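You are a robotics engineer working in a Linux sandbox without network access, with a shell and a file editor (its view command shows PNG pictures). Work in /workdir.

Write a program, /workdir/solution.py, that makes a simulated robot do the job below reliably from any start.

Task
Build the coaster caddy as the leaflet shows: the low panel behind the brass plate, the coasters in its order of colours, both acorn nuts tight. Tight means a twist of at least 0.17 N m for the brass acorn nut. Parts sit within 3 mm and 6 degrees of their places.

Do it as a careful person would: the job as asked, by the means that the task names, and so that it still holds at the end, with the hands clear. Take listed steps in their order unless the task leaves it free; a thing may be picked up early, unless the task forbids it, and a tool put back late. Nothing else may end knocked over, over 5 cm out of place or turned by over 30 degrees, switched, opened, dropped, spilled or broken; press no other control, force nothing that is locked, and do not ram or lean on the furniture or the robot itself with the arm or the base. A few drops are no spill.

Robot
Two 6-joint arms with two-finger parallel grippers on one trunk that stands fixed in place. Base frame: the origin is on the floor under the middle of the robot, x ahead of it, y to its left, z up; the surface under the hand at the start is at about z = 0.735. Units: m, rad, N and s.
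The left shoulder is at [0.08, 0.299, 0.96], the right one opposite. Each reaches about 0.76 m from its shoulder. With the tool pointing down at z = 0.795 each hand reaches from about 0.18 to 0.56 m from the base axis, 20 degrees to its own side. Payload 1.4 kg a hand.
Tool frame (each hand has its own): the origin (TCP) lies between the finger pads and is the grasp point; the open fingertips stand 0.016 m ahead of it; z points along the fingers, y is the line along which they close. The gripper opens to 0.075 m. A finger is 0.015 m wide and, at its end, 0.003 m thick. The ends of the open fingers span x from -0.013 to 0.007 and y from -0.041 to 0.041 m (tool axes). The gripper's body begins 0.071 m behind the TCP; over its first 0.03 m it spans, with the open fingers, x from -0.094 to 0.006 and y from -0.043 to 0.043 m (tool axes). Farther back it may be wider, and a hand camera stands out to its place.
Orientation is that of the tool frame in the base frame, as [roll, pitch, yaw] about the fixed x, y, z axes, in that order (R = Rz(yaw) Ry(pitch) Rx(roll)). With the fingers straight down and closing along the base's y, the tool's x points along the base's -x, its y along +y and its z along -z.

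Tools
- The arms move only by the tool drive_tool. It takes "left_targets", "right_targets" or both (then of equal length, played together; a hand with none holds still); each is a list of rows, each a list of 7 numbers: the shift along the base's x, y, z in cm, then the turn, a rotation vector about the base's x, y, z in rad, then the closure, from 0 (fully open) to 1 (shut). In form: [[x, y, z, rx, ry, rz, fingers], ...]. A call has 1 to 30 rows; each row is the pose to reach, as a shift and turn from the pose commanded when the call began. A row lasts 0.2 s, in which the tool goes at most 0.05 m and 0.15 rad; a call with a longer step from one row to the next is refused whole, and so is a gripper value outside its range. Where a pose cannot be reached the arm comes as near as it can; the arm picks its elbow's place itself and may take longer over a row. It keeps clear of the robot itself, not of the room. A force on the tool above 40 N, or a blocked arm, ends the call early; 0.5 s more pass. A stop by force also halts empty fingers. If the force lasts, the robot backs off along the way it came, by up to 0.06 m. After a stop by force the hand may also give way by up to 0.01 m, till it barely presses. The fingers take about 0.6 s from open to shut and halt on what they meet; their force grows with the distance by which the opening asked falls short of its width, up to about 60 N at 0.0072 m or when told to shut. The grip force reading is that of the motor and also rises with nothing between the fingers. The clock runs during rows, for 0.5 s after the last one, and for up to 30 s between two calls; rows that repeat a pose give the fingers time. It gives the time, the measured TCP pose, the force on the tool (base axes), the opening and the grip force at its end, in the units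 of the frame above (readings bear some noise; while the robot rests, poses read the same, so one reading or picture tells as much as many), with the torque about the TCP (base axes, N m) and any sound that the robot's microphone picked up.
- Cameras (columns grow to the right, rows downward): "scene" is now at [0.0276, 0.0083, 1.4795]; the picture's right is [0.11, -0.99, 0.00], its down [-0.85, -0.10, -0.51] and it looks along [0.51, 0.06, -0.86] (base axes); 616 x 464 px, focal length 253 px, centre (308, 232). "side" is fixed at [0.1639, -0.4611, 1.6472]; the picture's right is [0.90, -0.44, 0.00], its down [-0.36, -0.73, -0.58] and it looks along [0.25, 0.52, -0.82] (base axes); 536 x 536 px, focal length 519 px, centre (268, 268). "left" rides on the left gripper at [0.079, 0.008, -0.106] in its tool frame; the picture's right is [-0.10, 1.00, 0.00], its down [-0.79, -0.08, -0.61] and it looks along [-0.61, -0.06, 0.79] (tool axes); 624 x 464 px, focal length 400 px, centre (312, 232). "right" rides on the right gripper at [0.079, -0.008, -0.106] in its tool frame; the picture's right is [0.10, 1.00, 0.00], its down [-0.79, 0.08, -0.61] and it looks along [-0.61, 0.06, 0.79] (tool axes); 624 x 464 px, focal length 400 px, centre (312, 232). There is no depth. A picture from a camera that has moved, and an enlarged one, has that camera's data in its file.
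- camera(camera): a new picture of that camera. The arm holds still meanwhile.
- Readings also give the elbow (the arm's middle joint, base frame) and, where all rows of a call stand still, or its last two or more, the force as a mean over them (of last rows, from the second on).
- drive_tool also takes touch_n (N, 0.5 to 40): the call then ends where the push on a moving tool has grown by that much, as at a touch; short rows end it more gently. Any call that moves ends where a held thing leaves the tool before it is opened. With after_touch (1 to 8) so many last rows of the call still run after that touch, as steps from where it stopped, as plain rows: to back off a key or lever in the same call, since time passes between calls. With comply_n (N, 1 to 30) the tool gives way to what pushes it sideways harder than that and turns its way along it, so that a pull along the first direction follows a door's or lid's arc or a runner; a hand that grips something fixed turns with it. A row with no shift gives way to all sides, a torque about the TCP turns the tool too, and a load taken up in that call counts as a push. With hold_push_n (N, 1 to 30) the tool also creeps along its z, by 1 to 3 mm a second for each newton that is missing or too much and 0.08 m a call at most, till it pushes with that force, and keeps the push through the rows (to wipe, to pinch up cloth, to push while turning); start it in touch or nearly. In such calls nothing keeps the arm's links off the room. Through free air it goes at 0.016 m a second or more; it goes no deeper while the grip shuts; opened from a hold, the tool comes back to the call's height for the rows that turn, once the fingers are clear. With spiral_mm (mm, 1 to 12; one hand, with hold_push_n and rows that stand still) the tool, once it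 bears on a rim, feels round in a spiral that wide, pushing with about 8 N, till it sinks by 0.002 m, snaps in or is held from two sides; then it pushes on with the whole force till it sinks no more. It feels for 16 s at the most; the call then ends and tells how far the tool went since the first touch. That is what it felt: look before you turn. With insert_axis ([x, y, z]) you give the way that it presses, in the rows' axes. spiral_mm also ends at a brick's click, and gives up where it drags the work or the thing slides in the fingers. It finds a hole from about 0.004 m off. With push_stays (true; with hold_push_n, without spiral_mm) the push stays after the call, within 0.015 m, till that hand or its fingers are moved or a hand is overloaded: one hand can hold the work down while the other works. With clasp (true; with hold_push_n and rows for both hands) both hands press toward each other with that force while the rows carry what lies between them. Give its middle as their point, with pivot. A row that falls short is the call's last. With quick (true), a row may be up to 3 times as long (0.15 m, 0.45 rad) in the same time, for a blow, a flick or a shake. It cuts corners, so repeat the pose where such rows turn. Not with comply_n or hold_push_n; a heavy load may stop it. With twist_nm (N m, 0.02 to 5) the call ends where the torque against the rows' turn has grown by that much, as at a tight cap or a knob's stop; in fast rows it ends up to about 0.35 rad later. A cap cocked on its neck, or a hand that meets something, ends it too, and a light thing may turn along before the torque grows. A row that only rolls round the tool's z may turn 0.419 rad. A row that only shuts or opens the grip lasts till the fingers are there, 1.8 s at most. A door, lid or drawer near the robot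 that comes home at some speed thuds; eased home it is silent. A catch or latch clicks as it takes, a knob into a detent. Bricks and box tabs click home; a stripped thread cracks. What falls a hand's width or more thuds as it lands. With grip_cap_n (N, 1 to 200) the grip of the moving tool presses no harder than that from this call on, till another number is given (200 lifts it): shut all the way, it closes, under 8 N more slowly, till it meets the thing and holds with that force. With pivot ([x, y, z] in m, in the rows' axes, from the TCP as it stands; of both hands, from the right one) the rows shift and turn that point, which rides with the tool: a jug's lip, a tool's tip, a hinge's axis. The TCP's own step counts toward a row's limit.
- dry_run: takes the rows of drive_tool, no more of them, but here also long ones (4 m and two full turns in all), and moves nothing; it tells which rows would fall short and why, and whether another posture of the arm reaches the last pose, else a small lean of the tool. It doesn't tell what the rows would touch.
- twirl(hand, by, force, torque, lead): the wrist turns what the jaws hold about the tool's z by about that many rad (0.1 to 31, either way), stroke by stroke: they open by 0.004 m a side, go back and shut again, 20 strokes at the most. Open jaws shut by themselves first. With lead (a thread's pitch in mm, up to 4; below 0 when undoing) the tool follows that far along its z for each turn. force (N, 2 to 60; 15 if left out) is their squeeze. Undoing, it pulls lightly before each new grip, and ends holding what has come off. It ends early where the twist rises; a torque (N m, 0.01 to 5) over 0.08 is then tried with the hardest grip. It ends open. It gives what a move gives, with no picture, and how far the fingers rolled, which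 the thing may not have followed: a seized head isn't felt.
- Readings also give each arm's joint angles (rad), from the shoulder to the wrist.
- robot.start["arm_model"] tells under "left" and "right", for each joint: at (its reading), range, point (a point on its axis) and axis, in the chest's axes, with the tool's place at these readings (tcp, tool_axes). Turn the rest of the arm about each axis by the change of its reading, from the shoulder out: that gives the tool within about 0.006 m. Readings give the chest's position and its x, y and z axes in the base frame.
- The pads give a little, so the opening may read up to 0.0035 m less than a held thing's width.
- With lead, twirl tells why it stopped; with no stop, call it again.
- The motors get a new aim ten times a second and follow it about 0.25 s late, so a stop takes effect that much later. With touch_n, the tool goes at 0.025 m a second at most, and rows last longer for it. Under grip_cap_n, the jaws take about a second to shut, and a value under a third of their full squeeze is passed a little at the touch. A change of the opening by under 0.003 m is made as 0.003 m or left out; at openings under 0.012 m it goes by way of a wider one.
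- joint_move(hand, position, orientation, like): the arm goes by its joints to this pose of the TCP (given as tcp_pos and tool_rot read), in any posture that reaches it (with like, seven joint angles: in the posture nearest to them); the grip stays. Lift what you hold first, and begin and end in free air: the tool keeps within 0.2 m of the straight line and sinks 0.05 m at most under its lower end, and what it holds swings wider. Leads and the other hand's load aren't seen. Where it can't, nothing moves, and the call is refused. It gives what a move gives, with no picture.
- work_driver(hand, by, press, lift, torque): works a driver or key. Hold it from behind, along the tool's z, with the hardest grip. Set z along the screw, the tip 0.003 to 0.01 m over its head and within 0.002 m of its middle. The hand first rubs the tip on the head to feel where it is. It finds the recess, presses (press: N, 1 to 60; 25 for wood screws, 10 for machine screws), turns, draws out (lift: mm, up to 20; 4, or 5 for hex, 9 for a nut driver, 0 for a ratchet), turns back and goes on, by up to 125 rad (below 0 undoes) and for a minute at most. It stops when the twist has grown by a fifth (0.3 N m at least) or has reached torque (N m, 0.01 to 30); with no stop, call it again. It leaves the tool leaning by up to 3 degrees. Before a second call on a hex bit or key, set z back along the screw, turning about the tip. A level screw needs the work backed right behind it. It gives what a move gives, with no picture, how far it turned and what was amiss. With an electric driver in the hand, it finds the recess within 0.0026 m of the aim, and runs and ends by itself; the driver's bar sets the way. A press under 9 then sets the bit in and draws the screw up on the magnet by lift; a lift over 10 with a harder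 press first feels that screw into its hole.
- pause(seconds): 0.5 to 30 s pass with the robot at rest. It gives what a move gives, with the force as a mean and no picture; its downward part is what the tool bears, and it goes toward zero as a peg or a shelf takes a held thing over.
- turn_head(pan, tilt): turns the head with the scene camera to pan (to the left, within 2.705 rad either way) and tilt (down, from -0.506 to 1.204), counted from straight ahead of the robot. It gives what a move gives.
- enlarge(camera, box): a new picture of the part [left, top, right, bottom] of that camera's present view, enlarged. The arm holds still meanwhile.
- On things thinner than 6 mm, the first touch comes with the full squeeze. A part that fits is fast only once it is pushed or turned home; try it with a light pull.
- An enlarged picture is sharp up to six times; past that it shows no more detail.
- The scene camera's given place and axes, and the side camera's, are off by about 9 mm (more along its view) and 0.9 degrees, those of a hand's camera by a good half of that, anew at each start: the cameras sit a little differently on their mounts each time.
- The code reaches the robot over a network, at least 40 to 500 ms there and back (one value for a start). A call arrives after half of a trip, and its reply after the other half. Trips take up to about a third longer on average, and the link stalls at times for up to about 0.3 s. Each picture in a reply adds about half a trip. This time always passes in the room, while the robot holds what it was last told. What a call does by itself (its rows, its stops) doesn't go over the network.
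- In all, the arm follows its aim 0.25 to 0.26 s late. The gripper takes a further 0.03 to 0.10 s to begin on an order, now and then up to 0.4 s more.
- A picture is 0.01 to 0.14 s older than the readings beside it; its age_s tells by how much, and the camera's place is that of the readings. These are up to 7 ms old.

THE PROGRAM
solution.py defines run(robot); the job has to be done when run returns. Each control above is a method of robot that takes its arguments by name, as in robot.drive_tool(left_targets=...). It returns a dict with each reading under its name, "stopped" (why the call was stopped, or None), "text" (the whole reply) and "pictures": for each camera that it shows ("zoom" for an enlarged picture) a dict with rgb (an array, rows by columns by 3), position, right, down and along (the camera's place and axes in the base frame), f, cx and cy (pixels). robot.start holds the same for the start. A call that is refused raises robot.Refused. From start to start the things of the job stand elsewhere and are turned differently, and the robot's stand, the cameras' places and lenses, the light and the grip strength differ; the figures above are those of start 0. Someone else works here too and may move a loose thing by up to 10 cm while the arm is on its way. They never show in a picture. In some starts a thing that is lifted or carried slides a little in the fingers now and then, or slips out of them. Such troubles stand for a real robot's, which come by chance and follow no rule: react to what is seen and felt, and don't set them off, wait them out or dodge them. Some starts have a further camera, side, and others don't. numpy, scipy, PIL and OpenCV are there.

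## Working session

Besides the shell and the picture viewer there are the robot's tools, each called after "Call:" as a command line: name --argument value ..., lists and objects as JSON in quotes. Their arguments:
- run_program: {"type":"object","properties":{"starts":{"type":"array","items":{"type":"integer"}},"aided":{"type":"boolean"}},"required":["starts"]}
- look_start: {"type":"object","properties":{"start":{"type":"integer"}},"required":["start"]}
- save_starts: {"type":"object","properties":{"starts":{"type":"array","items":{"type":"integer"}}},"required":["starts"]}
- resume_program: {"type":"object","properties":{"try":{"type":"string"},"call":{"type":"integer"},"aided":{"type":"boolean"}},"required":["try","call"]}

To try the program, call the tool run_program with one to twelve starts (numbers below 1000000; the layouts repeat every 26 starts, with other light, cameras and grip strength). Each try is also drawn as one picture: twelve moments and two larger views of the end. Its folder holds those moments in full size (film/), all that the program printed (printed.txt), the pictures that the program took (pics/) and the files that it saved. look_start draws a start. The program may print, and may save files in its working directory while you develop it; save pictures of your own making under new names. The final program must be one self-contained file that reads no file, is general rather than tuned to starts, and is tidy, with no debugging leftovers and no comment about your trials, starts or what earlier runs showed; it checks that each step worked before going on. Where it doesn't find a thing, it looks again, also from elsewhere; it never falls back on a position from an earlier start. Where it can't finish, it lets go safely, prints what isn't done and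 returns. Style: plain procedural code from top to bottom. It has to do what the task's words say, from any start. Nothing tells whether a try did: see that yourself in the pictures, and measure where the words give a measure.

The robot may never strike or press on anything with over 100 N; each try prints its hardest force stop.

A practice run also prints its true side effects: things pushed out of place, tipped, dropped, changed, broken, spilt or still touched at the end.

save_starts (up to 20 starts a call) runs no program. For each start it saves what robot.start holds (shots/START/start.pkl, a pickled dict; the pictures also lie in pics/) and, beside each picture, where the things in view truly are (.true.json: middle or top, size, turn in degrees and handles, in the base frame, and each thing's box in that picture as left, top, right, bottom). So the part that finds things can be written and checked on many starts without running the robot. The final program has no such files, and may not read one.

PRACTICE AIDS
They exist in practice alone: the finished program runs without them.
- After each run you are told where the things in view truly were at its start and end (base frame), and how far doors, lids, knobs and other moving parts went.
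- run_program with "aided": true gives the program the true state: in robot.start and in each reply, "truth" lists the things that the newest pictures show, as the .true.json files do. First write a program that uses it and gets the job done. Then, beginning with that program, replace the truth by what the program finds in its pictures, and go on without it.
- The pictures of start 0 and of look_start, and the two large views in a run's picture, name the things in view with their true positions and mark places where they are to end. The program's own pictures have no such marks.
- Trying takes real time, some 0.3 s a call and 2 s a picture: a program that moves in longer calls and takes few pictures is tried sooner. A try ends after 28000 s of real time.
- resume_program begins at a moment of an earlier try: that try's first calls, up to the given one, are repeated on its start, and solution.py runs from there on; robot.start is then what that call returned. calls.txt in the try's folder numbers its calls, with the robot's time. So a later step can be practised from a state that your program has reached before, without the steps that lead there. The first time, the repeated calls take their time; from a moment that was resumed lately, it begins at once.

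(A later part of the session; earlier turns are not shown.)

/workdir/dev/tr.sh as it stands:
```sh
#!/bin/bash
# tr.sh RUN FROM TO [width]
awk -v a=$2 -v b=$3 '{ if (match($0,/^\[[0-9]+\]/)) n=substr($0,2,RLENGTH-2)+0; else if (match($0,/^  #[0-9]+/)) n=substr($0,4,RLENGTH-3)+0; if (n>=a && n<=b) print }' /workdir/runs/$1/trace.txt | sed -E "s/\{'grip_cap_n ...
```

```bash
cd /workdir; dev/tr.sh 032_start111 445 486 200 | grep -v '^\[.*look board' | cut -c1-170; ls runs/032_start111 | grep o_04
```

```text
[445] LIE [-114.91 -40.29 11.24] tilt 159 dir 94 94 0.51
[445] PLAN right nut r at [9. 0. 1.] yaw -0 pitch -129 goal [-121. -34. 12.] 135 cost 0.51 drop 0
 #446 t862.9 r9 F[0.8, 0.4, -0.6] Mz0.0 gap 31.9 0.0 
[448] LIE [-115.08 -40.11 10.97] tilt 157 dir 88 90 0.59
 #449 t866.7 r3 F[0.3, -0.6, 1.1] Mz0.02 gap 31.9 0.1 
[449] -> err [-2.26 -0.57 -0.99 0.11 -0.28 -0.29]
 #450 t868.9 r7 F[-0.4, -0.2, 0.4] Mz-0.02 gap 31.9 0.0 
[450] -> err [0.26 0.88 0.02 0.06 -0.16 -0.19]
 #451 t870.5 r3 F[-0.4, -1.2, 1.4] Mz0.03 gap 24.1 51.1 
 #452 t873.3 r10 F[-0.6, 0.8, -1.8] Mz-0.01 gap 24.1 51.0 
[452] -> err [2.38 0.5 1.55 -0.37 0.22 0.42]
[452] TAKE right nut True
 #453 t878.3 r21 F[0.3, -0.9, -0.5] Mz-0.01 gap 24.1 50.8 
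 #454 t880.1 r5 F[-0.3, -0.7, -0.7] Mz0.01 gap 24.1 51.0 
[454] -> err [-0.03 -1.12 1.26 -0.02 0.19 -0.21]
 #457 t882.9 r2 F[-0.9, -0.4, 0.8] Mz-0.01 gap 24.1 50.7 
[457] -> err [0.81 -0.13 -0.86 -0.14 0.24 -0.16]
 #458 t884.6 r5 F[-0.2, -0.3, -0.1] Mz0.01 gap 24.1 51.3 
[458] -> err [1.04 0.21 -0.73 -0.17 0.25 -0.02]
 #459 t886.2 r4 F[-2.3, 1.1, 3.3] Mz0.0 gap 24.1 51.1 
[459] -> err [2.18 0.33 -0.68 0.35 0.53 0.09]
 #460 t887.5 r3 F[0.5, 1.1, 0.5] Mz0.0 gap 31.1 0.1 
 #461 t889.5 r6 F[0.5, 0.4, -0.3] Mz0.02 gap 31.1 0.1 
[461] -> err [-0.51 -0.35 0.92 0.05 -0.07 0.02]
[463] LIE [-115.16 -35.42 11.96] tilt 152 dir -42 55 0.6
[463] PLAN right nut r at [11. -0. 4.] yaw 180 pitch 112 goal [-120. -45. 10.] -135 cost 0.36 drop 0
 #464 t893.3 r3 F[0.5, 2.3, -0.7] Mz0.03 gap 34.1 0.0 
[466] LIE [-115.14 -35.46 11.95] tilt 153 dir -40 56 0.57
 #467 t896.7 r3 F[0.0, -0.7, 0.4] Mz0.0 gap 34.1 0.1 
[467] -> err [-0.01 -0.1 -1.16 0.39 -0.32 -0.03]
 #468 t898.7 r6 F[-1.2, -3.2, 5.2] Mz0.19 gap 33.9 0.1 
[468] -> err [1.45 -0.42 -2.13 -0.25 0.15 -0.01]
 #469 t899.9 r2 F[-3.2, -1.3, 9.1] Mz0.35 gap 33.8 0.1 
[469] -> err [1.31 -0.41 -1.67 -0.09 0.21 0.13]
 #470 t901.5 r3 F[-1.9, -0.4, 8.3] Mz0.17 gap 23.5 51.2 
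 #471 t904.2 r10 F[-0.2, -0.1, -2.1] Mz0.01 gap 23.5 50.8 
[471] -> err [-3.14 0.07 5.1 -0.17 -0.22 -0.34]
[471] TAKE right nut True
 #472 t911.1 r30 F[1.7, 1.5, -2.5] Mz-0.01 gap 23.5 51.1 
 #473 t912.6 r3 F[1.6, -0.1, -1.4] Mz0.01 gap 23.5 51.3 
 #474 t914.4 r5 F[-0.1, -0.8, 0.4] Mz0.0 gap 23.5 51.1 
[474] -> err [-0.01 0.33 -0.2 -0.02 -0.36 0.17]
 #477 t917.0 r2 F[-0.4, -0.8, 0.1] Mz0.01 gap 23.5 50.8 
[477] -> err [0.39 0.35 -0.95 -0.06 0.2 0.27]
 #478 t918.7 r5 F[-0.7, 0.3, -0.2] Mz-0.03 gap 23.5 51.0 
[478] -> err [-0.12 0.45 0.79 -0.09 -0.06 -0.21]
 #479 t920.1 r3 F[-0.5, 0.5, 1.7] Mz-0.04 gap 23.5 51.3 
[479] -> err [-1.53 -0.12 -0.52 -0.14 -0.16 -0.12]
 #480 t921.5 r3 F[-0.1, -1.0, 0.4] Mz0.0 gap 31.5 0.2 
 #481 t923.5 r6 F[-0.7, 1.4, -0.9] Mz-0.02 gap 31.5 0.1 
[481] -> err [-0.27 -1.92 0.21 0.15 -0.26 -0.03]
[483] LIE [-113.32 -38.14 11.13] tilt 178 dir -156 79 0.62
[483] PLAN right nut r at [-7. 0. -1.] yaw 180 pitch -142 goal [-115. -40. 20.] -0 cost 0.18 drop 0
 #484 t929.2 r8 F[-0.6, -1.4, 0.1] Mz0.02 gap 34.5 0.1 
[486] LIE [-114.59 -38.82 11.9 ] tilt 179 dir -162 49 0.73
o_0400.jpg
o_0412.jpg
o_0416.jpg
o_0425.jpg
o_0428.jpg
o_0438.jpg
o_0445.jpg
o_0448.jpg
o_0456.jpg
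o_0463.jpg
o_0466.jpg
o_0476.jpg
o_0483.jpg
o_0486.jpg
o_0494.jpg
```

```bash
cd /workdir; ls; ls runs | tail -20; wc -l src/*; cat src/p5_looking.py
```

```text
dev
old
pics
runs
shots
solution.py
src
start0
summ.py
summ2.py
024_start105
025_start105
026_start105
027_start105
028_start101
029_start101
030_start101
031_start101
032_start110
032_start111
032_start112
032_start113
032_start114
032_start115
032_start116
032_start117
032_start118
032_start119
032_start120
032_start121
  288 src/p1_shapes.py
  265 src/p2_vision.py
  220 src/p3_arms.py
  280 src/p4_moves.py
  322 src/p5_looking.py
  160 src/p6_planning.py
  276 src/p7_handling.py
  138 src/p8_job.py
 1949 total


# ---------------------------------------------------------------- measuring with all cameras

IN_PLACE = spread((0.6, 0.6, 0.3), (0.4, 0.4, 0.6))
IN_HAND = spread((0.8, 0.15, 0.8), (0.15, 0.8, 0.15))
AFTER_SLIDE = spread((2, 0.15, 2), (0.15, 2, 0.15))
ALONG_PADS = np.array([1, 0, 1, 0, 1, 0])
BASE_DRIFT = spread((0.7, 0.7, 0.01), (0.01, 0.01, 0.4))
HEAD_DRIFT = spread(0.3, 0.03)

# The share of a thing's edges that confirms it where it is expected, that tells it from others, that ends a search.
SEEN, RECOGNISED, CERTAIN = 0.35, 0.5, 0.8


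def extent(thing, T=None):
    """The corners of the box around a thing, where it is or at T."""
    return apply(place_of(thing) if T is None else T, corners_of(thing.shape.low, thing.shape.high))


def riders(cell, frame):
    return [t for t in cell.things.values() if rides_with(t, frame)]


def refine(cell, views, loose=()):
    """Fits the hands, the base and the loose frames to the views, and learns from it."""
    arms = [arm for arm in cell.arms if arm.load or any(view.eye is arm.eye for view in views)]
    free = [(cell.things["base"], BASE_DRIFT), (cell.overview.eye, HEAD_DRIFT), *loose]
    free += [(arm.hand, hand_covariance(arm)) for arm in arms]
    found = fit(views, everything(cell), list(cell.things.values()), free, first_reach=10)
    for arm in arms:
        learn_errors(arm, found.covariance[arm.hand.name])
    return found


def tally(found, things):
    """How many edge pieces of these things were found, and how many should show."""
    return sum(found.count[t.name] * found.share[t.name] for t in things), sum(found.count[t.name] for t in things)


def is_seen(found, things, share=SEEN):
    good, count = tally(found, things)
    return count >= 12 and good > share * count


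def peaks(steps, scores, count, gap):
    """The best scores with their steps, each at least gap away from the others."""
    best = []
    while len(best) < count and scores.max() > 0.05:
        best.append((scores.max(), steps[scores.argmax()]))
        scores = scores * (np.linalg.norm((steps - best[-1][1]) * np.repeat([1, 40], 3), axis=1) > gap)
    return best


def snap(cell, views, frame, steps, doubt, found):
    """Where what rides with a frame matches poorly, moves the frame by a step that matches clearly better."""
    things, own, start = everything(cell), riders(cell, frame), frame.pose
    good, count = tally(found, own)
    if good > 0.88 * count:
        return False
    trials = [((good + 8) / max(count, 1) + 0.04, start)]
    for _, step in peaks(steps, sum(sweep(view, things, own, frame, steps, 1.5) for view in views), 5, 5):
        frame.pose = start @ motion(step)
        good, shown = tally(fit(views, things, own, [(frame, doubt)], rounds=5, first_reach=6), own)
        trials.append((good / max(count, shown, 12), frame.pose))
    frame.pose = max(trials, key=lambda trial: trial[0])[1]
    return frame.pose is not start


def pictures(cell, arms, points):
    """A view from each of these hands, and one of the points from the head."""
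    return [hand_view(cell, arm) for arm in arms] + [scene_view(cell, points)]


def information(cell, eye, frames):
    """How much a picture from a hand's camera would tell about the frames."""
    view = Record(f=400.0, eye=eye, centre=np.array([311.5, 231.5]), size=np.array([624, 464]))
    things = everything(cell)
    e = expected_edges(view, things, [t for t in cell.things.values() if t.name != "board"])
    J = edge_slopes(view, e, things, frames) * np.minimum(e.contrast, 0.6)[:, None]
    return J.T @ J / (1 + len(J) / 400)


def viewpoints(cell, arm, poses, point):
    """Where the other hand best sees how this arm's load stands to the base, clear of its poses."""
    watcher, was = other_arm(cell, arm), [(a.hand, a.hand.pose) for a in cell.arms]
    busy = np.concatenate([arm_spheres(arm, joints, hand_spheres(30, arm.load))
                           for joints in [arm.joints, *[joints_for(arm, T) for T in poses]] if joints is not None])
    arm.hand.pose = poses[0]
    frames = [arm.grip, arm.hand, watcher.hand]
    known = information(cell, arm.eye, frames) + np.linalg.inv(block_diag(IN_HAND, *[spread(0.7, 0.15)] * 2))
    lever = apply(inverse(poses[0]), np.array(point, float))
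    slopes = np.r_[np.c_[np.eye(3), np.cross(np.eye(3), lever).T], np.c_[np.zeros((3, 3)), 50 * np.eye(3)]]
    slopes, options = np.c_[slopes, slopes, np.zeros((6, 6))], []
    for yaw, pitch in itertools.product(range(-120, 31, 15), (10, 25, 40)):
        for distance in (220, 270, 330, 400):
            T = looking_at(watcher, point, yaw * watcher.side, pitch, distance)
            joints = joints_for(watcher, T)
            if joints is None or joint_room(joints) < 0.05:
                continue
            spheres = arm_spheres(watcher, joints, hand_spheres(FULL_GAP))
            if room_between(spheres, busy) > ARM_ROOM + 10 and room_to_things(spheres, obstacles(cell)) > 20:
                watcher.hand.pose = T
                doubt = slopes @ np.linalg.inv(known + information(cell, watcher.eye, frames)) @ slopes.T
                options.append((np.sqrt(np.trace(doubt)) + 0.02 * np.abs(joints - watcher.joints).max(), T))
                break
    for hand, T in was:
        hand.pose = T
    return [T for _, T in sorted(options, key=lambda option: option[0])]


def watch(cell, arm, poses, point):
    """Brings the other hand to where it sees the point. Returns the hands that look on."""
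    watcher = other_arm(cell, arm)
    watcher.opening = FULL_GAP
    if any(travel(cell, watcher, T) for T in viewpoints(cell, arm, poses, point)[:4]):
        return [arm, watcher]
    park(cell, watcher)
    return [arm]


# ---------------------------------------------------------------- searching

def is_loose(thing):
    """Tells whether a thing has been dropped, so that it may lean or lie."""
    return thing.dropped and thing.parent is None


def leeway(thing, tipped):
    """The steps by which a free thing may be off its supposed place, and its doubt after the best one."""
    thin = thing.shape.high - thing.shape.low < (20 if tipped else 10)
    turns = [span(9 * thin[1], 3), span(9 * thin[0], 3), span(0 if is_nut(thing) else 6, 3)]
    if tipped:
        return grid_steps(span(12, 2), span(12, 2), span(12, 4), *turns), spread(2, 2)
    doubt = spread((2, 2, 0.1), (0.2 + thin[1], 0.2 + thin[0], 2))
    return grid_steps(span(12, 2), span(12, 2), [0], *turns), doubt


def is_nut(thing):
    return thing.name.endswith("nut")


def resting(thing, T):
    """The pose T, raised or lowered until the thing touches the mat."""
    return raised(T, -min(apply(T, s.corners)[:, 2].min() for s in thing.shape.solids))


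def lying(nut, x, y, yaw, tilt):
    """The pose of a nut that rests on the mat at x, y, tipped backward by tilt and then turned by yaw."""
    return resting(nut, upright(x, y, 0, yaw) @ motion(np.radians([0, 0, 0, 0, -tilt, 0])) @ pose(-NUT_MIDDLE))


def fit_lie(cell, views, nut):
    """Fits a nut to the views in the lie that matches best, favouring the supposed one and the upright one."""
    things, supposed, (x, y, _) = everything(cell), nut.pose, apply(nut.pose, NUT_MIDDLE)
    shifts, guesses, trials = grid_steps(span(10, 1), span(10, 1)), [], []
    for yaw, tilt in [(heading(supposed), 0), (0, 180), *itertools.product(range(0, 360, 24), (90, 120, 150))]:
        nut.pose = lying(nut, x, y, yaw, tilt)
        steps = shifts @ block_diag(nut.pose[:3, :3], np.eye(3))
        scores = sum(sweep(view, things, [nut], nut, steps, 1.5) for view in views)
        guesses.append((scores.max(), nut.pose @ motion(steps[scores.argmax()])))
    for T in [supposed, guesses[0][1], *[T for _, T in sorted(guesses, key=lambda guess: -guess[0])[:5]]]:
        nut.pose, stands = T, tilt_of(T) < 10
        found = fit(views, things, [nut], [(nut, leeway(nut, False)[1] if stands else spread(1.5, 8))], first_reach=8)
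        good, count = tally(found, [nut])
        trials.append((good / (count + 10) + 0.08 * stands + 0.04 * (T is supposed), nut.pose, found))
    _, best, found = max(trials, key=lambda trial: trial[0])
    nut.pose = min((best @ upright(yaw=turn) for turn in range(0, 360, 3)), key=lambda T: angle_between(T, supposed))
    return found


def look_at(cell, arms, thing):
    """Measures a thing that stands free. Tells whether it is still there."""
    views, was = pictures(cell, arms, extent(thing)), thing.pose
    steps, doubt = leeway(thing, is_loose(thing) and not is_nut(thing))
    found = refine(cell, views, [(thing, doubt)])
    if is_loose(thing) and is_nut(thing):
        return is_seen(fit_lie(cell, views, thing), [thing])
    there, fitted = is_seen(found, [thing], RECOGNISED if is_loose(thing) else SEEN), thing.pose
    if thing.parent is None and snap(cell, views, thing, steps, doubt, found):
        if is_possible(cell, thing) and is_seen(refine(cell, views, [(thing, doubt)]), [thing], RECOGNISED):
            return True
    thing.pose = fitted if there else was
    return there


def outlooks(cell, point):
    """Views of the mat around a point: from the head, then from each hand in turn."""
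    for arm in cell.arms:
        park(cell, arm)
    yield scene_view(cell, corners_of(point - (130, 130, 0), point + (130, 130, 130)))
    for y in (-200, 200):
        yield scene_view(cell, corners_of((-190, y - 200, 0), (190, y + 200, 50)))
    for arm in sorted(cell.arms, key=lambda arm: -arm.side * point[1]):
        for yaw in (-25, 25, -75):
            if travel(cell, arm, looking_at(arm, point + (0, 0, 30), yaw * arm.side, 25, 350)):
                yield hand_view(cell, arm)
        park(cell, arm)


def fit_guess(cell, thing, view, steps, doubt):
    """Fits a thing to a view, starting from where it has been put."""
    own = riders(cell, thing)
    found = fit([view], everything(cell), own, [(thing, doubt)])
    if snap(cell, [view], thing, steps, doubt, found):
        found = fit([view], everything(cell), own, [(thing, doubt)])
    if is_loose(thing) and is_nut(thing) and is_seen(found, own):
        found = fit_lie(cell, [view], thing)
    return found


def shows_colours(cell, thing, view):
    """Tells whether the part of a view that a thing should cover looks more like it than like what is behind it."""
    things, corners = everything(cell), project(view, extent(thing)).clip(0, view.size - 2)
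    light = np.nanmedian(tone_errors(view, pixel_grid(np.zeros(2), view.size - 1, 1000), things), axis=0)
    pixels = pixel_grid(corners.min(0), corners.max(0) + 1, 1000)
    front, behind = [tone_errors(view, pixels, some) - light
                     for some in (things, [t for t in things if not rides_with(t, thing)])]
    telling = np.linalg.norm(front - behind, axis=1) > 1
    against = np.linalg.norm(front[telling], axis=1) > np.linalg.norm(behind[telling], axis=1)
    return against.sum() < 0.35 * len(against) + 10


def room_around(cell, thing, points, *but):
    return room_to_things(np.c_[points, np.zeros(len(points))], obstacles(cell, *riders(cell, thing), *but))


def is_possible(cell, thing):
    """Tells whether a thing would stand clear of the others where it has been put."""
    edges = thing.shape.middle
    return (room_around(cell, thing, apply(thing.pose, (edges + edges.mean(0)) / 2)) > -1
            and room_around(cell, thing, apply(raised(thing.pose, 4), edges)) > -2.5)


def stances(thing, tipped):
    """The ways in which a thing may stand, or else lean, as poses over the origin."""
    if not tipped:
        return [upright(z=level) for level in ((BLOCK_HEIGHT, 0) if thing.name == "handle" else (0,))]
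    lengthwise = np.eye(6)[3 + np.argmax((thing.shape.high - thing.shape.low)[:2])]
    return [resting(thing, motion(np.radians(s * tilt) * lengthwise)) for tilt in range(12, 61, 12) for s in (-1, 1)]


def likely_places(cell, thing, view, tipped):
    """The poses on the mat at which a thing would best match the view."""
    own, yaw, places = riders(cell, thing), heading(place_of(thing)), []
    mat = new_thing("mat", shape([], plain=[box((-900, 900), (-900, 900), (-9, 0), MAT)]))
    seen = cast(view, pixel_grid(np.zeros(2), view.size, 400), [mat]).point[:, :2].clip((-175, -370), (175, 370))
    centre, reach = (seen.max(0) + seen.min(0)) / 2, np.ptp(seen, axis=0) / 2
    middle = cast(view, view.size[None] * (0.5, 0.35), [mat]).point[0, :2].clip((-175, -370), (175, 370))
    grid = grid_steps(span(reach[0], 3), span(reach[1], 3), yaw=span(0 if is_nut(thing) else 42, 6))
    grid[:, :2] += centre - middle
    for stance in stances(thing, tipped):
        put(thing, upright(*middle, 0, yaw) @ stance, None)
        steps = grid @ block_diag(*[thing.pose[:3, :3]] * 2)
        places += [(score, thing.pose @ motion(step))
                   for score, step in peaks(steps, sweep(view, [*own, mat], own, thing, steps, 2), 8, 20)]
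    return [T for _, T in sorted(places, key=lambda place: -place[0])[:16]]


def look_for(cell, thing, view, seat=None, tipped=False):
    """Tells whether a view shows a thing: on or over its seat, where it was, or anywhere on the mat."""
    own, was, parent, trials = riders(cell, thing), place_of(thing), thing.parent, []
    if seat is not None:
        thing.parent, thing.pose, way = cell.things["base"], seat, handling(thing.name)
        heights = grid_steps(z=np.arange(0, way.mouth, 2))
        if is_seen(fit_guess(cell, thing, view, heights, 2 * way.play), own, SEEN if parent else RECOGNISED):
            return True
    put(thing, was, parent)
    for T in ([] if parent else [was]) + likely_places(cell, thing, view, tipped):
        put(thing, T, None)
        found = fit_guess(cell, thing, view, *leeway(thing, tipped))
        if is_seen(found, own, RECOGNISED) and is_possible(cell, thing) and shows_colours(cell, thing, view):
            if is_seen(found, own, CERTAIN):
                return True
            trials.append((tally(found, own)[0], thing.pose))
    if trials:
        put(thing, max(trials, key=lambda trial: trial[0])[1], None)
    else:
        put(thing, was, parent)
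    return bool(trials)


def check_base(cell, found):
    """Tells whether a fit agrees with the base's place. Where it doesn't, looks for the base."""
    base = cell.things["base"]
    good, count = tally(found, riders(cell, base))
    if count < 100 or good > SEEN * count:
        return True
    look_for(cell, base, scene_view(cell, extent(base) * (2, 2, 1)))
    return False


def find(cell, thing, seat=None):
    """Looks for a thing from one place after another: standing, and if it has been dropped also tipped over."""
    for tipped in (False, True) if thing.dropped and not is_nut(thing) else (False,):
        for view in outlooks(cell, place_of(thing)[:3, 3] * (1, 1, 0)):
            check_base(cell, refine(cell, [view]))
            if look_for(cell, thing, view, seat, tipped):
                return
    raise Unfinished(f"the {thing.name} is nowhere to be seen on the board")


def name_coasters(cell):
    """Tells the coasters in the rack apart: the two reddest are burgundy, the two greenest green."""
    coasters = [cell.things.pop(f"coaster {k}") for k in range(6)]
    view = scene_view(cell, np.concatenate([extent(coaster) for coaster in coasters]))
    pixels = pixel_grid(np.zeros(2), view.size - 1, 30000)
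    owner = cast(view, pixels, coasters + everything(cell)).owner
    redness = tones_at(view, pixels)[:, 1]
    if min((owner == k).sum() for k in range(6)) < 20:
        raise Unfinished("the coasters' colours cannot be seen")
    ranks = np.argsort([np.median(redness[owner == k]) for k in range(6)]).reshape(3, 2)
    for pair, colour, code in zip(ranks, ("green", "black", "burgundy"), (GREEN, BLACK, WINE)):
        for which, k in zip(("first", "second"), sorted(pair)):
            name = f"{which} {colour} coaster"
            cell.things[name] = new_thing(name, coaster_shape(code), coasters[k].pose)


def find_nuts(cell):
    for name in ("right nut", "left nut"):
        cell.things[name] = new_thing(name, nut_shape(), upright(z=-100))
        find(cell, cell.things[name])
```

```bash
cd /workdir; cat src/p6_planning.py
```

```text
# ---------------------------------------------------------------- how parts are held

def slab_grips(across, spots, pitches):
    """Ways to hold a part by its faces: (hand in the part's frame, cost) for spots (along, up, cost)."""
    return [(tool_pose((along * (across == "y"), along * (across == "x"), up), yaw + 90 * (across == "x"), pitch),
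             cost + (pitch / 50) ** 2 * 0.3)
            for along, up, cost in spots for yaw in (0, 180) for pitch in pitches]


def nut_grip(yaw, pitch):
    """The hand in a nut's frame when the fingertips hold its knurled wall."""
    return tool_pose(NUT_MIDDLE, yaw, pitch) @ pose((0, 0, -11.5))


def way_of(width, grips, mouth, entry, play, drops=(0,), turns=(0, 180), bite=4, twist=0, on_rod=False,
           squeeze=200, back=0, short=0):
    """How a kind of part is handled.

    width: between the fingers; mouth: how high over its seat it meets the opening that takes it;
    entry: from where it comes to that; play: how far it may lie off its seat; drops: how high over
    its seat it may be let go; turns: which ways round it may sit; bite: how deep it is surely in;
    twist: by how much it is turned before it is let go; on_rod: whether it slides down over a rod;
    squeeze: the grip's force while it slides in; back: how far the hand holds back meanwhile, as
    friction bends the wrist ahead and would wedge the part; short: how far short of its seat it is
    let go, as the opening fingers nudge it ahead.
    """
    return Record(width=width, grips=grips, mouth=mouth, entry=entry, play=play, drops=drops, turns=turns,
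                  bite=bite, twist=twist, on_rod=on_rod, squeeze=squeeze, back=back, short=short)


def handling(name):
    if name.endswith("end"):
        spots = [(0, 86, 0), (0, 105, 0.5), (-22, 78, 0.6), (22, 78, 0.6), (-42, 52, 2), (42, 52, 2)]
        return way_of(16, slab_grips("y", spots, range(0, 56, 5)), ROD_TOP - FLOOR, (0, 0, 32),
                      spread((0.6, 0.6, 2), (0.2, 0.2, 1)), turns=[0], on_rod=True, squeeze=10, back=2.5)
    if name.endswith("panel"):
        tall = name.startswith("tall")
        spots = [(y, up, (y / 40) ** 2 + (up > 50) / 2)
                 for y in range(-45, 46, 15) for up in ((44, 58) if tall else (33,))]
        return way_of(6, slab_grips("x", spots, range(-55, 56, 5)), SHOULDER, (-28, 0, 95) if tall else (-10, 0, 25),
                      spread((0.3, 0.7, 2), (0.5, 0.2, 0.2)), drops=range(0, 25, 6))
    if name.endswith("coaster"):
        spots = [(x, 81, (x / 35) ** 2) for x in range(-30, 31, 10)]
        return way_of(6, slab_grips("y", spots, range(0, 56, 5)), RIB_TOP - FLOOR, (0, 0, 92),
                      spread((1, 0.4, 2), (2, 0.5, 0.4)), short=0.7)
    if name.endswith("nut"):
        grips = [(nut_grip(yaw, pitch), pitch / 100) for yaw in range(0, 360, 20) for pitch in (25, 35, 45)]
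        return way_of(24.5, grips, ROD_TOP - NUT_SEAT - THREAD_LENGTH, (0, 0, 25), spread((0.3, 0.3, 1), 0.1),
                      turns=range(0, 360, 20), bite=3, twist=-30)
    spots = [(y, up, (y / 35) ** 2 + (up - 14) / 8) for y in range(-45, 46, 15) for up in (14, 18)]
    return way_of(26, slab_grips("x", spots, range(-55, 56, 5)), ROD_TOP - FLOOR - END_HEIGHT, (0, 0, 15),
                  spread((1, 1, 2), (0.7, 0.7, 0.5)), on_rod=True)


def opening_for(way):
    return way.width + 9


def hover_height(thing, grip):
    """How far over its grip the hand is clear of a thing."""
    return thing.shape.high[2] - grip[2, 3] + 30


def above(T, height):
    """The hand's pose T, drawn upward by height along the faces of its fingers."""
    return pose(height * unit((0, 0, 1) - T[2, 1] * T[:3, 1])) @ T


def grip_room(arm, joints, of_hand, things):
    """The room around a hand that grips. The fingertips may come close to the mat."""
    spheres = arm_spheres(arm, joints, of_hand)
    if (spheres[:, 2] - spheres[:, 3]).min() < 1.5:
        return 0
    spheres[:, 2] = np.maximum(spheres[:, 2], 9)
    return room_to_things(spheres, things, 8)


def plan_move(cell, thing, start, goals, way, failed, bound=np.inf):
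    """The best way for one hand to take a thing from start to one of the goals, or None."""
    things, plans, best = obstacles(cell, thing), [], None
    of_hand = hand_spheres(opening_for(way))
    for arm, (grip, cost) in itertools.product(cell.arms, way.grips):
        taking = joints_for(arm, start @ grip)
        over = None if taking is None else joints_for(arm, above(start @ grip, hover_height(thing, grip) + 10))
        cost += sum(plan.arm is arm and apart(plan.grip, grip) < 8 for plan in failed)
        for goal in goals if over is not None else ():
            mouth = raised(goal, way.mouth + 5)
            stations = pose(way.entry) @ mouth, mouth, mouth @ upright(yaw=way.twist)
            stops = reachable(arm, (T @ grip for T in stations))
            if len(stops) == 3:
                reach = min(joint_room(j) for j in (taking, over, *stops))
                plans.append(Record(arm=arm, grip=grip, goal=goal, way=way, taking=taking,
                                    cost=cost + 0.08 / reach + 0.1 * np.abs(over - stops[0]).max()))
    for plan in sorted(plans, key=lambda p: p.cost):
        if plan.cost > bound:
            break
        arm, base_cost = plan.arm, plan.cost
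        room = min(grip_room(arm, plan.taking, of_hand, things),
                   room_to_things(arm_spheres(arm, plan.taking, BODY_SPHERES), [new_thing("", thing.shape, start)], 8))
        for drop in way.drops if room > 2 else ():
            giving = joints_for(arm, raised(plan.goal @ plan.grip, drop))
            least = 0 if giving is None else min(room, grip_room(arm, giving, of_hand, things))
            if least > 2 and base_cost + 8 / least - 1 + drop / 12 < bound:
                plan.cost, plan.drop = base_cost + 8 / least - 1 + drop / 12, drop
                best, bound = plan, plan.cost
    return best


def clear_spots(cell, thing, spots):
    """Those of the poses on the mat at which a thing would stand clear of all else."""
    return [spot for spot in spots if room_around(cell, thing, apply(raised(spot, 15), thing.shape.middle)) > 12]


def plan_righting(cell, nut, failed):
    """The move that turns a fallen nut farthest towards upright, or that at least takes it to an open spot."""
    way, tilt, up = handling(nut.name), tilt_of(nut.pose), nut.pose[:3, 2]
    nut.pose = lying(nut, *apply(nut.pose, NUT_MIDDLE)[:2], np.degrees(np.arctan2(-up[1], -up[0])), tilt)
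    grips = [(nut_grip(yaw, pitch + sign * tilt), 0)
             for yaw, sign in ((0, -1), (180, 1)) for pitch in range(-40, 51, 10)]
    turning = way_of(way.width, grips, 0, (0, 0, 50), way.play)
    for turn in (90, 70, 50, 0):
        spots = [lying(nut, x, y, yaw, max(tilt - turn, 0))
                 for x, y in ((-115, -40), (-115, 60), (-30, -305), (115, -200)) for yaw in range(0, 360, 45)]
        plan = plan_move(cell, nut, nut.pose, clear_spots(cell, nut, spots), turning, failed)
        if plan:
            return plan
    return None


def plan_part(cell, thing, seat, failed):
    """The next move of a part: to its seat, or else to a free spot from which that can be reached."""
    way, start = handling(thing.name), place_of(thing)
    if is_nut(thing) and tilt_of(start) > 30:
        return plan_righting(cell, thing, failed)
    goals = [seat @ upright(yaw=turn) for turn in way.turns]
    direct = plan_move(cell, thing, start, goals, way, failed)
    best, bound = direct, 12 if direct is None else direct.cost - 1 - 15 / way.width
    staging = way_of(way.width, way.grips, 0, (0, 0, 40), way.play)
    spots = [upright(-108, y, 0, yaw) for y in (20, -10, 50) for yaw in (0, 90, -90)]
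    for spot in clear_spots(cell, thing, spots) if bound > 0 else ():
        second = plan_move(cell, thing, spot, goals, way, [], bound)
        first = second and plan_move(cell, thing, start, [spot], staging, failed, bound - second.cost)
        if first:
            best, bound = first, first.cost + second.cost
    return best


def assembly():
    """The parts in the leaflet's order, each with its seat on the base: for a nut, the start of its thread."""
    seats = {"right end": upright(0, -ROD_Y, FLOOR), "left end": upright(0, ROD_Y, FLOOR, 180),
             "tall panel": upright(GROOVE_X, 0, FLOOR), "low panel": upright(-GROOVE_X, 0, FLOOR)}
    for k, colour in enumerate(("black", "green", "burgundy")):
        for which, side in (("first", -1), ("second", 1)):
            seats[f"{which} {colour} coaster"] = upright(0, side * (k + 0.5) * SLOT_PITCH, FLOOR)
    seats["handle"] = upright(0, 0, FLOOR + END_HEIGHT)
    for name, y in (("right nut", -ROD_Y), ("left nut", ROD_Y)):
        seats[name] = upright(0, y, NUT_SEAT + THREAD_LENGTH)
    return seats
```

```bash
cd /workdir; cat src/p7_handling.py; cat src/p8_job.py
```

```text
# ---------------------------------------------------------------- taking and placing

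SLIDES = grid_steps(span(13.5, 1.5), [0], np.arange(-13.5, 37, 1.5), pitch=span(20, 2))  # z is downward
TAPS = [(0, 0), (0, 0), (0, 0.6), (0, -0.6), (0.7, 0), (-0.7, 0), (0.7, 0.9), (-0.7, -0.9), (0.7, -0.9), (-0.7, 0.9)]


def set_opening(cell, arm, opening, **options):
    """Opens or shuts the fingers, with the arm eased where it stands."""
    arm.opening = opening
    drive(cell, arm, [arm.read] * 3, **options)


def hand_for(arm, T):
    """The hand's pose at which its load is at T."""
    return T @ inverse(arm.grip.pose @ arm.load.pose)


def rise(cell, arm, height):
    """Lifts the hand by height, or by as much of it as the arm can."""
    for share in np.linspace(1, 0.1, 10):
        T = raised(arm.hand.pose, share * height)
        joints = joints_for(arm, T)
        if joints is not None and joint_room(joints) > min(0.04, joint_room(arm.joints)):
            return straight(cell, arm, T, speed=12, rest=0)
    return False


def swing(cell, arm, axis, grip, angle, sink=0, **options):
    """Turns the hand about an upright axis, starting from the pose grip in that axis' frame."""
    path = reachable(arm, (axis @ upright(z=-sink * min(1, 10 * share), yaw=angle * share) @ grip
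                           for share in eased(2 + int(abs(angle) / 5))))
    return drive(cell, arm, [as_read(arm, joints) for joints in path], **options)


def holds(arm, way):
    return way.width - 3.5 < arm.gap < way.width + 1.5


def approach(cell, arm, thing, grip, way):
    """Brings the open fingers around a thing, checking from above that it is there."""
    park(cell, other_arm(cell, arm))
    if room_to_things(arm_spheres(arm, arm.joints, hand_spheres(opening_for(way))), obstacles(cell)) < 8:
        rise(cell, arm, 40)
    height, planned, arm.opening = hover_height(thing, grip), place_of(thing) @ grip, opening_for(way)
    if not (travel(cell, arm, above(planned, height)) and look_at(cell, [arm], thing)):
        return False
    T = place_of(thing) @ grip
    if angle_between(planned, T) > 17:
        return False
    for level in (height - 10, 0):
        straight(cell, arm, above(T, level))
    if 1.2 < apart(arm.hand.pose, T) < 5:
        straight(cell, arm, T)
    if apart(arm.hand.pose, T) < 3.5:
        return True
    straight(cell, arm, above(arm.hand.pose, height))
    return False


def take(cell, thing, plan):
    """Grips a thing and lifts it. Tells whether the hand has it."""
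    arm = plan.arm
    if not approach(cell, arm, thing, plan.grip, plan.way):
        return False
    arm.grip.pose = motion(between(arm.hand.pose, place_of(thing) @ plan.grip) * ALONG_PADS)
    set_opening(cell, arm, 0, grip_cap_n=200)
    if not holds(arm, plan.way):
        set_opening(cell, arm, opening_for(plan.way))
        straight(cell, arm, above(arm.hand.pose, hover_height(thing, plan.grip)))
        return False
    thing.parent, thing.pose, arm.load = arm.grip, inverse(plan.grip), thing
    rise(cell, arm, 120)
    return True


def let_go(cell, arm, parent):
    """Opens the fingers and draws the hand up from what it held."""
    thing, height = arm.load, hover_height(arm.load, inverse(arm.grip.pose @ arm.load.pose))
    put(thing, place_of(thing), parent)
    arm.load = None
    set_opening(cell, arm, opening_for(handling(thing.name)) - 2)
    rise(cell, arm, height + 15)


def seat_of(cell, thing, seat):
    """Where a part has to go now: panels follow the grooves of the ends, all else the base."""
    T = place_of(cell.things["base"]) @ seat
    if not thing.name.endswith("panel"):
        return T
    right, left = [apply(inverse(T) @ place_of(cell.things[name]), np.array([s * seat[0, 3], 3.4, SHOULDER]))
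                   for name, s in (("right end", 1), ("left end", -1))]
    return T @ upright((left + right)[0] / 2, 0, 0, -np.degrees(np.arctan((left - right)[0] / (left - right)[1])))


def off_seat(cell, thing, seat):
    """How far a part's middle is from its place in a seat, whichever way round it may sit. It can't lie deeper."""
    seat, middle = seat_of(cell, thing, seat), pose((0, 0, thing.shape.high[2] / 2))
    T = raised(place_of(thing), max(0, between(place_of(thing), seat)[2]))
    return min(apart(seat @ upright(yaw=turn) @ middle, T @ middle, 25)
               for turn in (range(0, 360, 2) if is_nut(thing) else handling(thing.name).turns))


def look_at_load(cell, arms, goal):
    """Measures how the first arm's load stands to its goal, finding it again if it has slid."""
    thing, grip = arms[0].load, arms[0].grip
    views = pictures(cell, arms, np.r_[extent(thing)[::2], extent(thing, goal)])
    ends = [(cell.things[name], IN_PLACE) for name in ("right end", "left end") if thing.name.endswith("panel")]
    grip.pose = motion(between(np.eye(4), grip.pose) * ALONG_PADS)
    found = refine(cell, views, [(grip, IN_HAND), *ends])
    down = unit(-place_of(grip)[2, :3] * (1, 0, 1))
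    slides = np.c_[SLIDES[:, :3] @ [np.cross((0, 1, 0), down), (0, 1, 0), down], SLIDES[:, 3:]]
    if snap(cell, views, grip, slides, AFTER_SLIDE, found):
        found = refine(cell, views, [(grip, IN_HAND), *ends])
    return found


def held_back(arm, T, distance):
    """The pose T, moved level by distance against the way in which the hand leans."""
    return pose(distance * unit(arm.hand.pose[:3, 0] * (1, 1, 0))) @ T


def lower(cell, arm, edge, levels, bite):
    """Lowers the load level by level past an edge on which it may come to stand. Tells whether it got by."""
    for level in levels:
        straight(cell, arm, hand_for(arm, raised(edge, level)), speed=3, touching=level < 0)
        depth = -between(edge, place_of(arm.load))[2]
        if depth > bite or level < 0 and depth < 2:
            break
    return depth > bite


def enter(cell, arms, seat, plan):
    """Lines the load up and taps it into its opening, lifting it clear again where it doesn't go in.

    A rod has a second edge to get by: the step under its thread.
    """
    arm, thing, way = arms[0], arms[0].load, plan.way
    for tap in TAPS:
        mouth = raised(seat_of(cell, thing, seat), way.mouth) @ upright(*tap)
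        if not straight(cell, arm, hand_for(arm, raised(mouth, 7))):
            return False
        look_at_load(cell, arms, mouth)
        mouth = raised(seat_of(cell, thing, seat), way.mouth) @ upright(*tap)
        step = held_back(arm, raised(mouth, ROD_STEP - ROD_TOP), way.back / 3)
        if lower(cell, arm, mouth, (2.5, -5.5, -9), way.bite):
            if not way.on_rod or lower(cell, arm, step, (3, -5.5, -12), 7.5):
                return True
        rise(cell, arm, between(place_of(thing), mouth)[2] + 4)
    return False


def slide_in(cell, arms, seat, plan):
    """Slides the load down its guide, backing off and looking where it binds. Tells whether it got there."""
    arm, thing, way, binds, end = arms[0], arms[0].load, plan.way, 0, plan.drop + 1.5
    stations = [h for h in (110, 80, 45, 18) if end + 8 < h < way.mouth - 12] + [end] * 3
    while stations and binds < 4:
        back = way.short + way.back * (1 + binds / 2) * np.clip((stations[0] - 20) / 80, 0, 1)
        goal = held_back(arm, raised(seat_of(cell, thing, seat), stations[0]), back)
        straight(cell, arm, hand_for(arm, goal), speed=6, touching=True, grip_cap_n=way.squeeze)
        miss = between(goal, place_of(thing))
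        if miss[2] > (4 if stations[0] == end else 8):
            straight(cell, arm, hand_for(arm, raised(goal, miss[2] + 5)))
            look_at_load(cell, arms, goal)
            binds += 1
            continue
        arm.command = arm.read
        if stations.pop(0) == 18:
            look_at_load(cell, arms, goal)
        elif len(stations) < 3 and np.hypot(*miss[:2]) < 0.9 and miss[2] < 1.5:
            return True
    return not stations


def start_thread(cell, arms, seat, plan):
    """Turns a nut that has gone over its rod into the thread."""
    arm, axis = arms[0], seat_of(cell, arms[0].load, seat)
    swing(cell, arm, axis, inverse(axis) @ arm.hand.pose, plan.way.twist, 1.5, touching=True, twist_nm=0.2)
    return True


def insert(cell, thing, plan, seat):
    """Carries the load to its seat and lets it go there. Tells whether it went in."""
    arm, way, base = plan.arm, plan.way, cell.things["base"]
    mouth = raised(seat_of(cell, thing, seat), way.mouth)
    if not travel(cell, arm, hand_for(arm, pose(way.entry) @ raised(mouth, 5))):
        return False
    poses = [hand_for(arm, raised(mouth, height) @ upright(yaw=way.twist * share))
             for height, share in ((5, 0), (-way.mouth / 2, 0.5), (plan.drop - way.mouth, 1))]
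    arms = watch(cell, arm, poses, mouth[:3, 3])
    found = look_at_load(cell, arms, mouth)
    if not (check_base(cell, found) and is_seen(found, [thing])):
        return False
    finish = start_thread if way.twist else slide_in
    if not (enter(cell, arms, seat, plan) and finish(cell, arms, seat, plan)):
        set_opening(cell, arm, 0, grip_cap_n=200)
        rise(cell, arm, between(place_of(thing), raised(mouth, way.entry[2] + 5))[2])
        return False
    step = between(seat_of(cell, thing, seat), place_of(thing))
    let_go(cell, arm, base)
    put(thing, seat_of(cell, thing, seat) @ motion(step * (1, 1, 0, 0, 0, not way.twist)), base)
    if not is_seen(refine(cell, pictures(cell, arms, extent(thing)), [(thing, way.play)]), [thing]):
        find(cell, thing, seat)
    return True


def set_down(cell, arm, spots):
    """Stands the load on the first of the spots that the hand can get to. Tells whether there was one."""
    thing, things = arm.load, obstacles(cell)
    of_hand = hand_spheres(opening_for(handling(thing.name)))
    park(cell, other_arm(cell, arm))
    for spot in spots:
        joints = joints_for(arm, hand_for(arm, raised(spot, 3)))
        if (joints is not None and grip_room(arm, joints, of_hand, things) > 1
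                and travel(cell, arm, hand_for(arm, raised(spot, 50)))):
            straight(cell, arm, hand_for(arm, raised(spot, 25)))
            look_at_load(cell, [arm], spot)
            for level, speed in ((18, 8), (3, 5), (-2, 3)):
                straight(cell, arm, hand_for(arm, raised(spot, level)), speed, touching=level < 0)
                T = place_of(thing)
                if T[2, 3] > spot[2, 3] + level + 5:
                    break
            if T[2, 3] < spot[2, 3] + 3:
                let_go(cell, arm, None)
                thing.pose = spot @ motion(between(spot, T) * (1, 1, 0, 0, 0, 1))
                return True
            rise(cell, arm, 50)
    return False


def put_aside(cell, arm):
    """Stands the load back in its holder, or else anywhere on the mat where there is room."""
    thing = arm.load
    spots = [upright(x, y, 0, yaw) for x, y in itertools.product((-108, -40, 50, 115), (20, -40, 80, -310, -130, 130))
             for yaw in round(heading(place_of(thing)) / 90) * 90 + np.array([0, 45, -45, 90, -90, 180])]
    free = room_around(cell, thing, apply(thing.home, thing.shape.middle), cell.things["board"]) > 3
    homes = [thing.home @ upright(yaw=turn) for turn in (0, 180) if free and not is_nut(thing)]
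    homes.sort(key=lambda home: apart(home, place_of(thing), 1000))
    return set_down(cell, arm, homes + clear_spots(cell, thing, spots))


def move_part(cell, thing, plan):
    """Carries out a plan. Tells whether it is afterwards known where and how the part stands."""
    arm, seat = plan.arm, inverse(place_of(cell.things["base"])) @ plan.goal
    taken = take(cell, thing, plan)
    if taken and not plan.way.mouth:
        set_down(cell, arm, [plan.goal])
    elif taken and not insert(cell, thing, plan, seat):
        insert(cell, thing, plan, seat)
    if arm.load:
        if not put_aside(cell, arm):
            raise Unfinished(f"the {thing.name} could neither be fitted nor put down")
        find(cell, cell.things["base"])
    return look_at(cell, [arm], thing) if is_loose(thing) else taken


def fit_part(cell, thing, seat):
    """Brings a part to its seat, finding it again and trying anew after each mishap."""
    failed = []
    for attempt in range(12):
        plan, origin = plan_part(cell, thing, place_of(cell.things["base"]) @ seat, failed), place_of(thing)
        if plan is None:
            raise Unfinished(f"no hand can take the {thing.name} to its place")
        try:
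            if not move_part(cell, thing, plan):
                find(cell, thing, seat if thing.parent else None)
        except Slipped:
            plan.arm.load, thing.dropped = None, True
            put(thing, origin, None)
            rise(cell, plan.arm, 60)
            find(cell, thing, seat)
        if off_seat(cell, thing, seat) < (2.6 if attempt < 2 else 3):
            return
        failed.append(plan)
    raise Unfinished(f"the {thing.name} did not go into its place")


# ---------------------------------------------------------------- tightening the nuts

SNUG_TWIST, TIGHT_TWIST = 0.15, 0.32  # N m as read; the second leaves room for the joints' friction over 0.17
LONGEST_STROKE, WRENCH_STROKE = 135, 70
ON_THREAD = spread((0.2, 0.2, 0.5), 0.1)


def plan_strokes(cell, nut):
    """The hand, its pitch and the range of yaw that turn a nut on its rod farthest at a time."""
    axis, things = pose(place_of(nut)[:3, 3]), obstacles(cell, nut, cell.things["handle"])
    of_hand, plans = hand_spheres(opening_for(handling(nut.name))), []
    for arm, pitch in itertools.product(cell.arms, range(20, 46, 5)):
        def is_free(yaw):
            low, high = [joints_for(arm, raised(axis, h) @ nut_grip(yaw, pitch)) for h in (-THREAD_LENGTH, 15)]
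            return (low is not None and high is not None and min(joint_room(low), joint_room(high)) > 0.07
                    and room_to_things(arm_spheres(arm, low, of_hand), things, 10) > 9)

        ranges = [list(yaws) for free, yaws in itertools.groupby(range(-135, 136, 5), is_free) if free]
        plans += [Record(arm=arm, pitch=pitch, middle=np.mean(yaws), stroke=min(np.ptp(yaws), LONGEST_STROKE),
                         worth=min(np.ptp(yaws), LONGEST_STROKE + 20) - pitch) for yaws in ranges]
    return max([plan for plan in plans if plan.stroke >= 45], key=lambda plan: plan.worth, default=None)


def rod_axis(cell, nut, height):
    """An upright frame on a nut's rod, so high over the handle."""
    return pose(apply(place_of(cell.things["base"]), np.array([0, assembly()[nut.name][1, 3], NUT_SEAT + height])))


def wrench(cell, arm, axis, grip, stroke):
    """Turns a seated nut on in small steps. Returns the twist once it has twice been read as tight, else 0."""
    twists = []
    for angle in np.arange(3, stroke, 3):
        joints = joints_for(arm, axis @ upright(yaw=-angle) @ grip)
        if joints is None or not drive(cell, arm, [as_read(arm, joints)] * 3, touching=True):
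            break
        if arm.twist > TIGHT_TWIST:
            twists.append(arm.twist)
        if len(twists) == 2:
            return min(twists)
    return 0


def reach_nut(cell, nut):
    """Brings open fingers around a nut at the start of its thread. Returns the plan for its strokes."""
    for _ in range(3):
        put(nut, rod_axis(cell, nut, THREAD_LENGTH), cell.things["base"])
        plan = plan_strokes(cell, nut)
        if plan and approach(cell, plan.arm, nut, nut_grip(plan.middle, plan.pitch), handling(nut.name)):
            return plan
        find(cell, cell.things["base"])
    raise Unfinished(f"no hand got around the {nut.name} on its rod")


def tighten(cell, nut):
    """Screws a nut down stroke by stroke, watching it sink, and pulls it tight."""
    way, plan = handling(nut.name), reach_nut(cell, nut)
    arm, height, snug, twist = plan.arm, THREAD_LENGTH, False, 0
    for _ in range(int(2 * 360 * THREAD_LENGTH / THREAD_PITCH / plan.stroke)):
        stroke, axis = min(plan.stroke, WRENCH_STROKE) if snug else plan.stroke, rod_axis(cell, nut, height)
        yaw = heading(arm.hand.pose)
        swing(cell, arm, axis, nut_grip(yaw, plan.pitch), plan.middle + stroke / 2 - yaw)
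        set_opening(cell, arm, 0, grip_cap_n=200)
        yaw, grip, stopped = heading(arm.hand.pose), inverse(axis) @ arm.hand.pose, False
        if holds(arm, way) and snug:
            twist = wrench(cell, arm, axis, grip, stroke)
        elif holds(arm, way):
            stopped = not swing(cell, arm, axis, grip, -stroke, 1, touching=True, twist_nm=SNUG_TWIST)
        height -= (yaw - heading(arm.hand.pose)) / 360 * THREAD_PITCH
        set_opening(cell, arm, opening_for(way))
        put(nut, rod_axis(cell, nut, max(height, 0)), cell.things["base"])
        refine(cell, [hand_view(cell, arm)], [(nut, ON_THREAD)])
        height = np.clip(nut.pose[2, 3] - NUT_SEAT, 0, THREAD_LENGTH + 1)
        snug = stopped and height < 1.5
        if twist:
            break
    rise(cell, arm, 50)
    if not twist or height > 1.5:
        raise Unfinished(f"the {nut.name} did not get tight")
    print(f"The {nut.name} is down on the handle and took a twist of {twist:.2f} N m.")


# ---------------------------------------------------------------- the job

def misplaced(cell):
    """Looks over all but the tall panel, which is hidden by now. Returns the parts not seen in their places."""
    seats = {name: raised(seat, -THREAD_LENGTH * name.endswith("nut")) for name, seat in assembly().items()}
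    doubtful = [cell.things[name] for name in seats if name != "tall panel"]
    for view in outlooks(cell, place_of(cell.things["base"])[:3, 3]):
        found = refine(cell, [view], [(thing, IN_PLACE) for thing in doubtful])
        doubtful = [thing for thing in doubtful
                    if not (is_seen(found, [thing]) and off_seat(cell, thing, seats[thing.name]) < 3)]
        if not doubtful:
            break
    return [thing.name for thing in doubtful]


def withdraw(cell):
    """Puts down what a hand still holds, if need be on what lies under it, and takes both hands away."""
    for arm in cell.arms:
        try:
            if arm.load and not put_aside(cell, arm):
                straight(cell, arm, raised(arm.hand.pose, -extent(arm.load)[:, 2].min()), touch_n=6)
                let_go(cell, arm, None)
        except (Slipped, cell.robot.Refused):
            arm.load = None
    for arm in cell.arms:
        park(cell, arm)


def prepare(cell):
    """Finds the board and the parts, and learns the arms' errors."""
    for arm in cell.arms:
        park(cell, arm)
    find_board(cell)
    name_coasters(cell)
    for arm in cell.arms:
        calibrate(cell, arm)
        park(cell, arm)
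    find_nuts(cell)


def run(robot):
    cell, seats = new_cell(robot), assembly()
    undone = list(seats)
    try:
        prepare(cell)
        for name, seat in seats.items():
            fit_part(cell, cell.things[name], seat)
            if name.endswith("nut"):
                tighten(cell, cell.things[name])
            undone.remove(name)
        undone = misplaced(cell)
    except (Unfinished, robot.Refused) as trouble:
        print(f"Stopped: {trouble}.")
    withdraw(cell)
    print("Not done: " + ", ".join(undone) if undone else "The caddy is built and both nuts are tight.")
```

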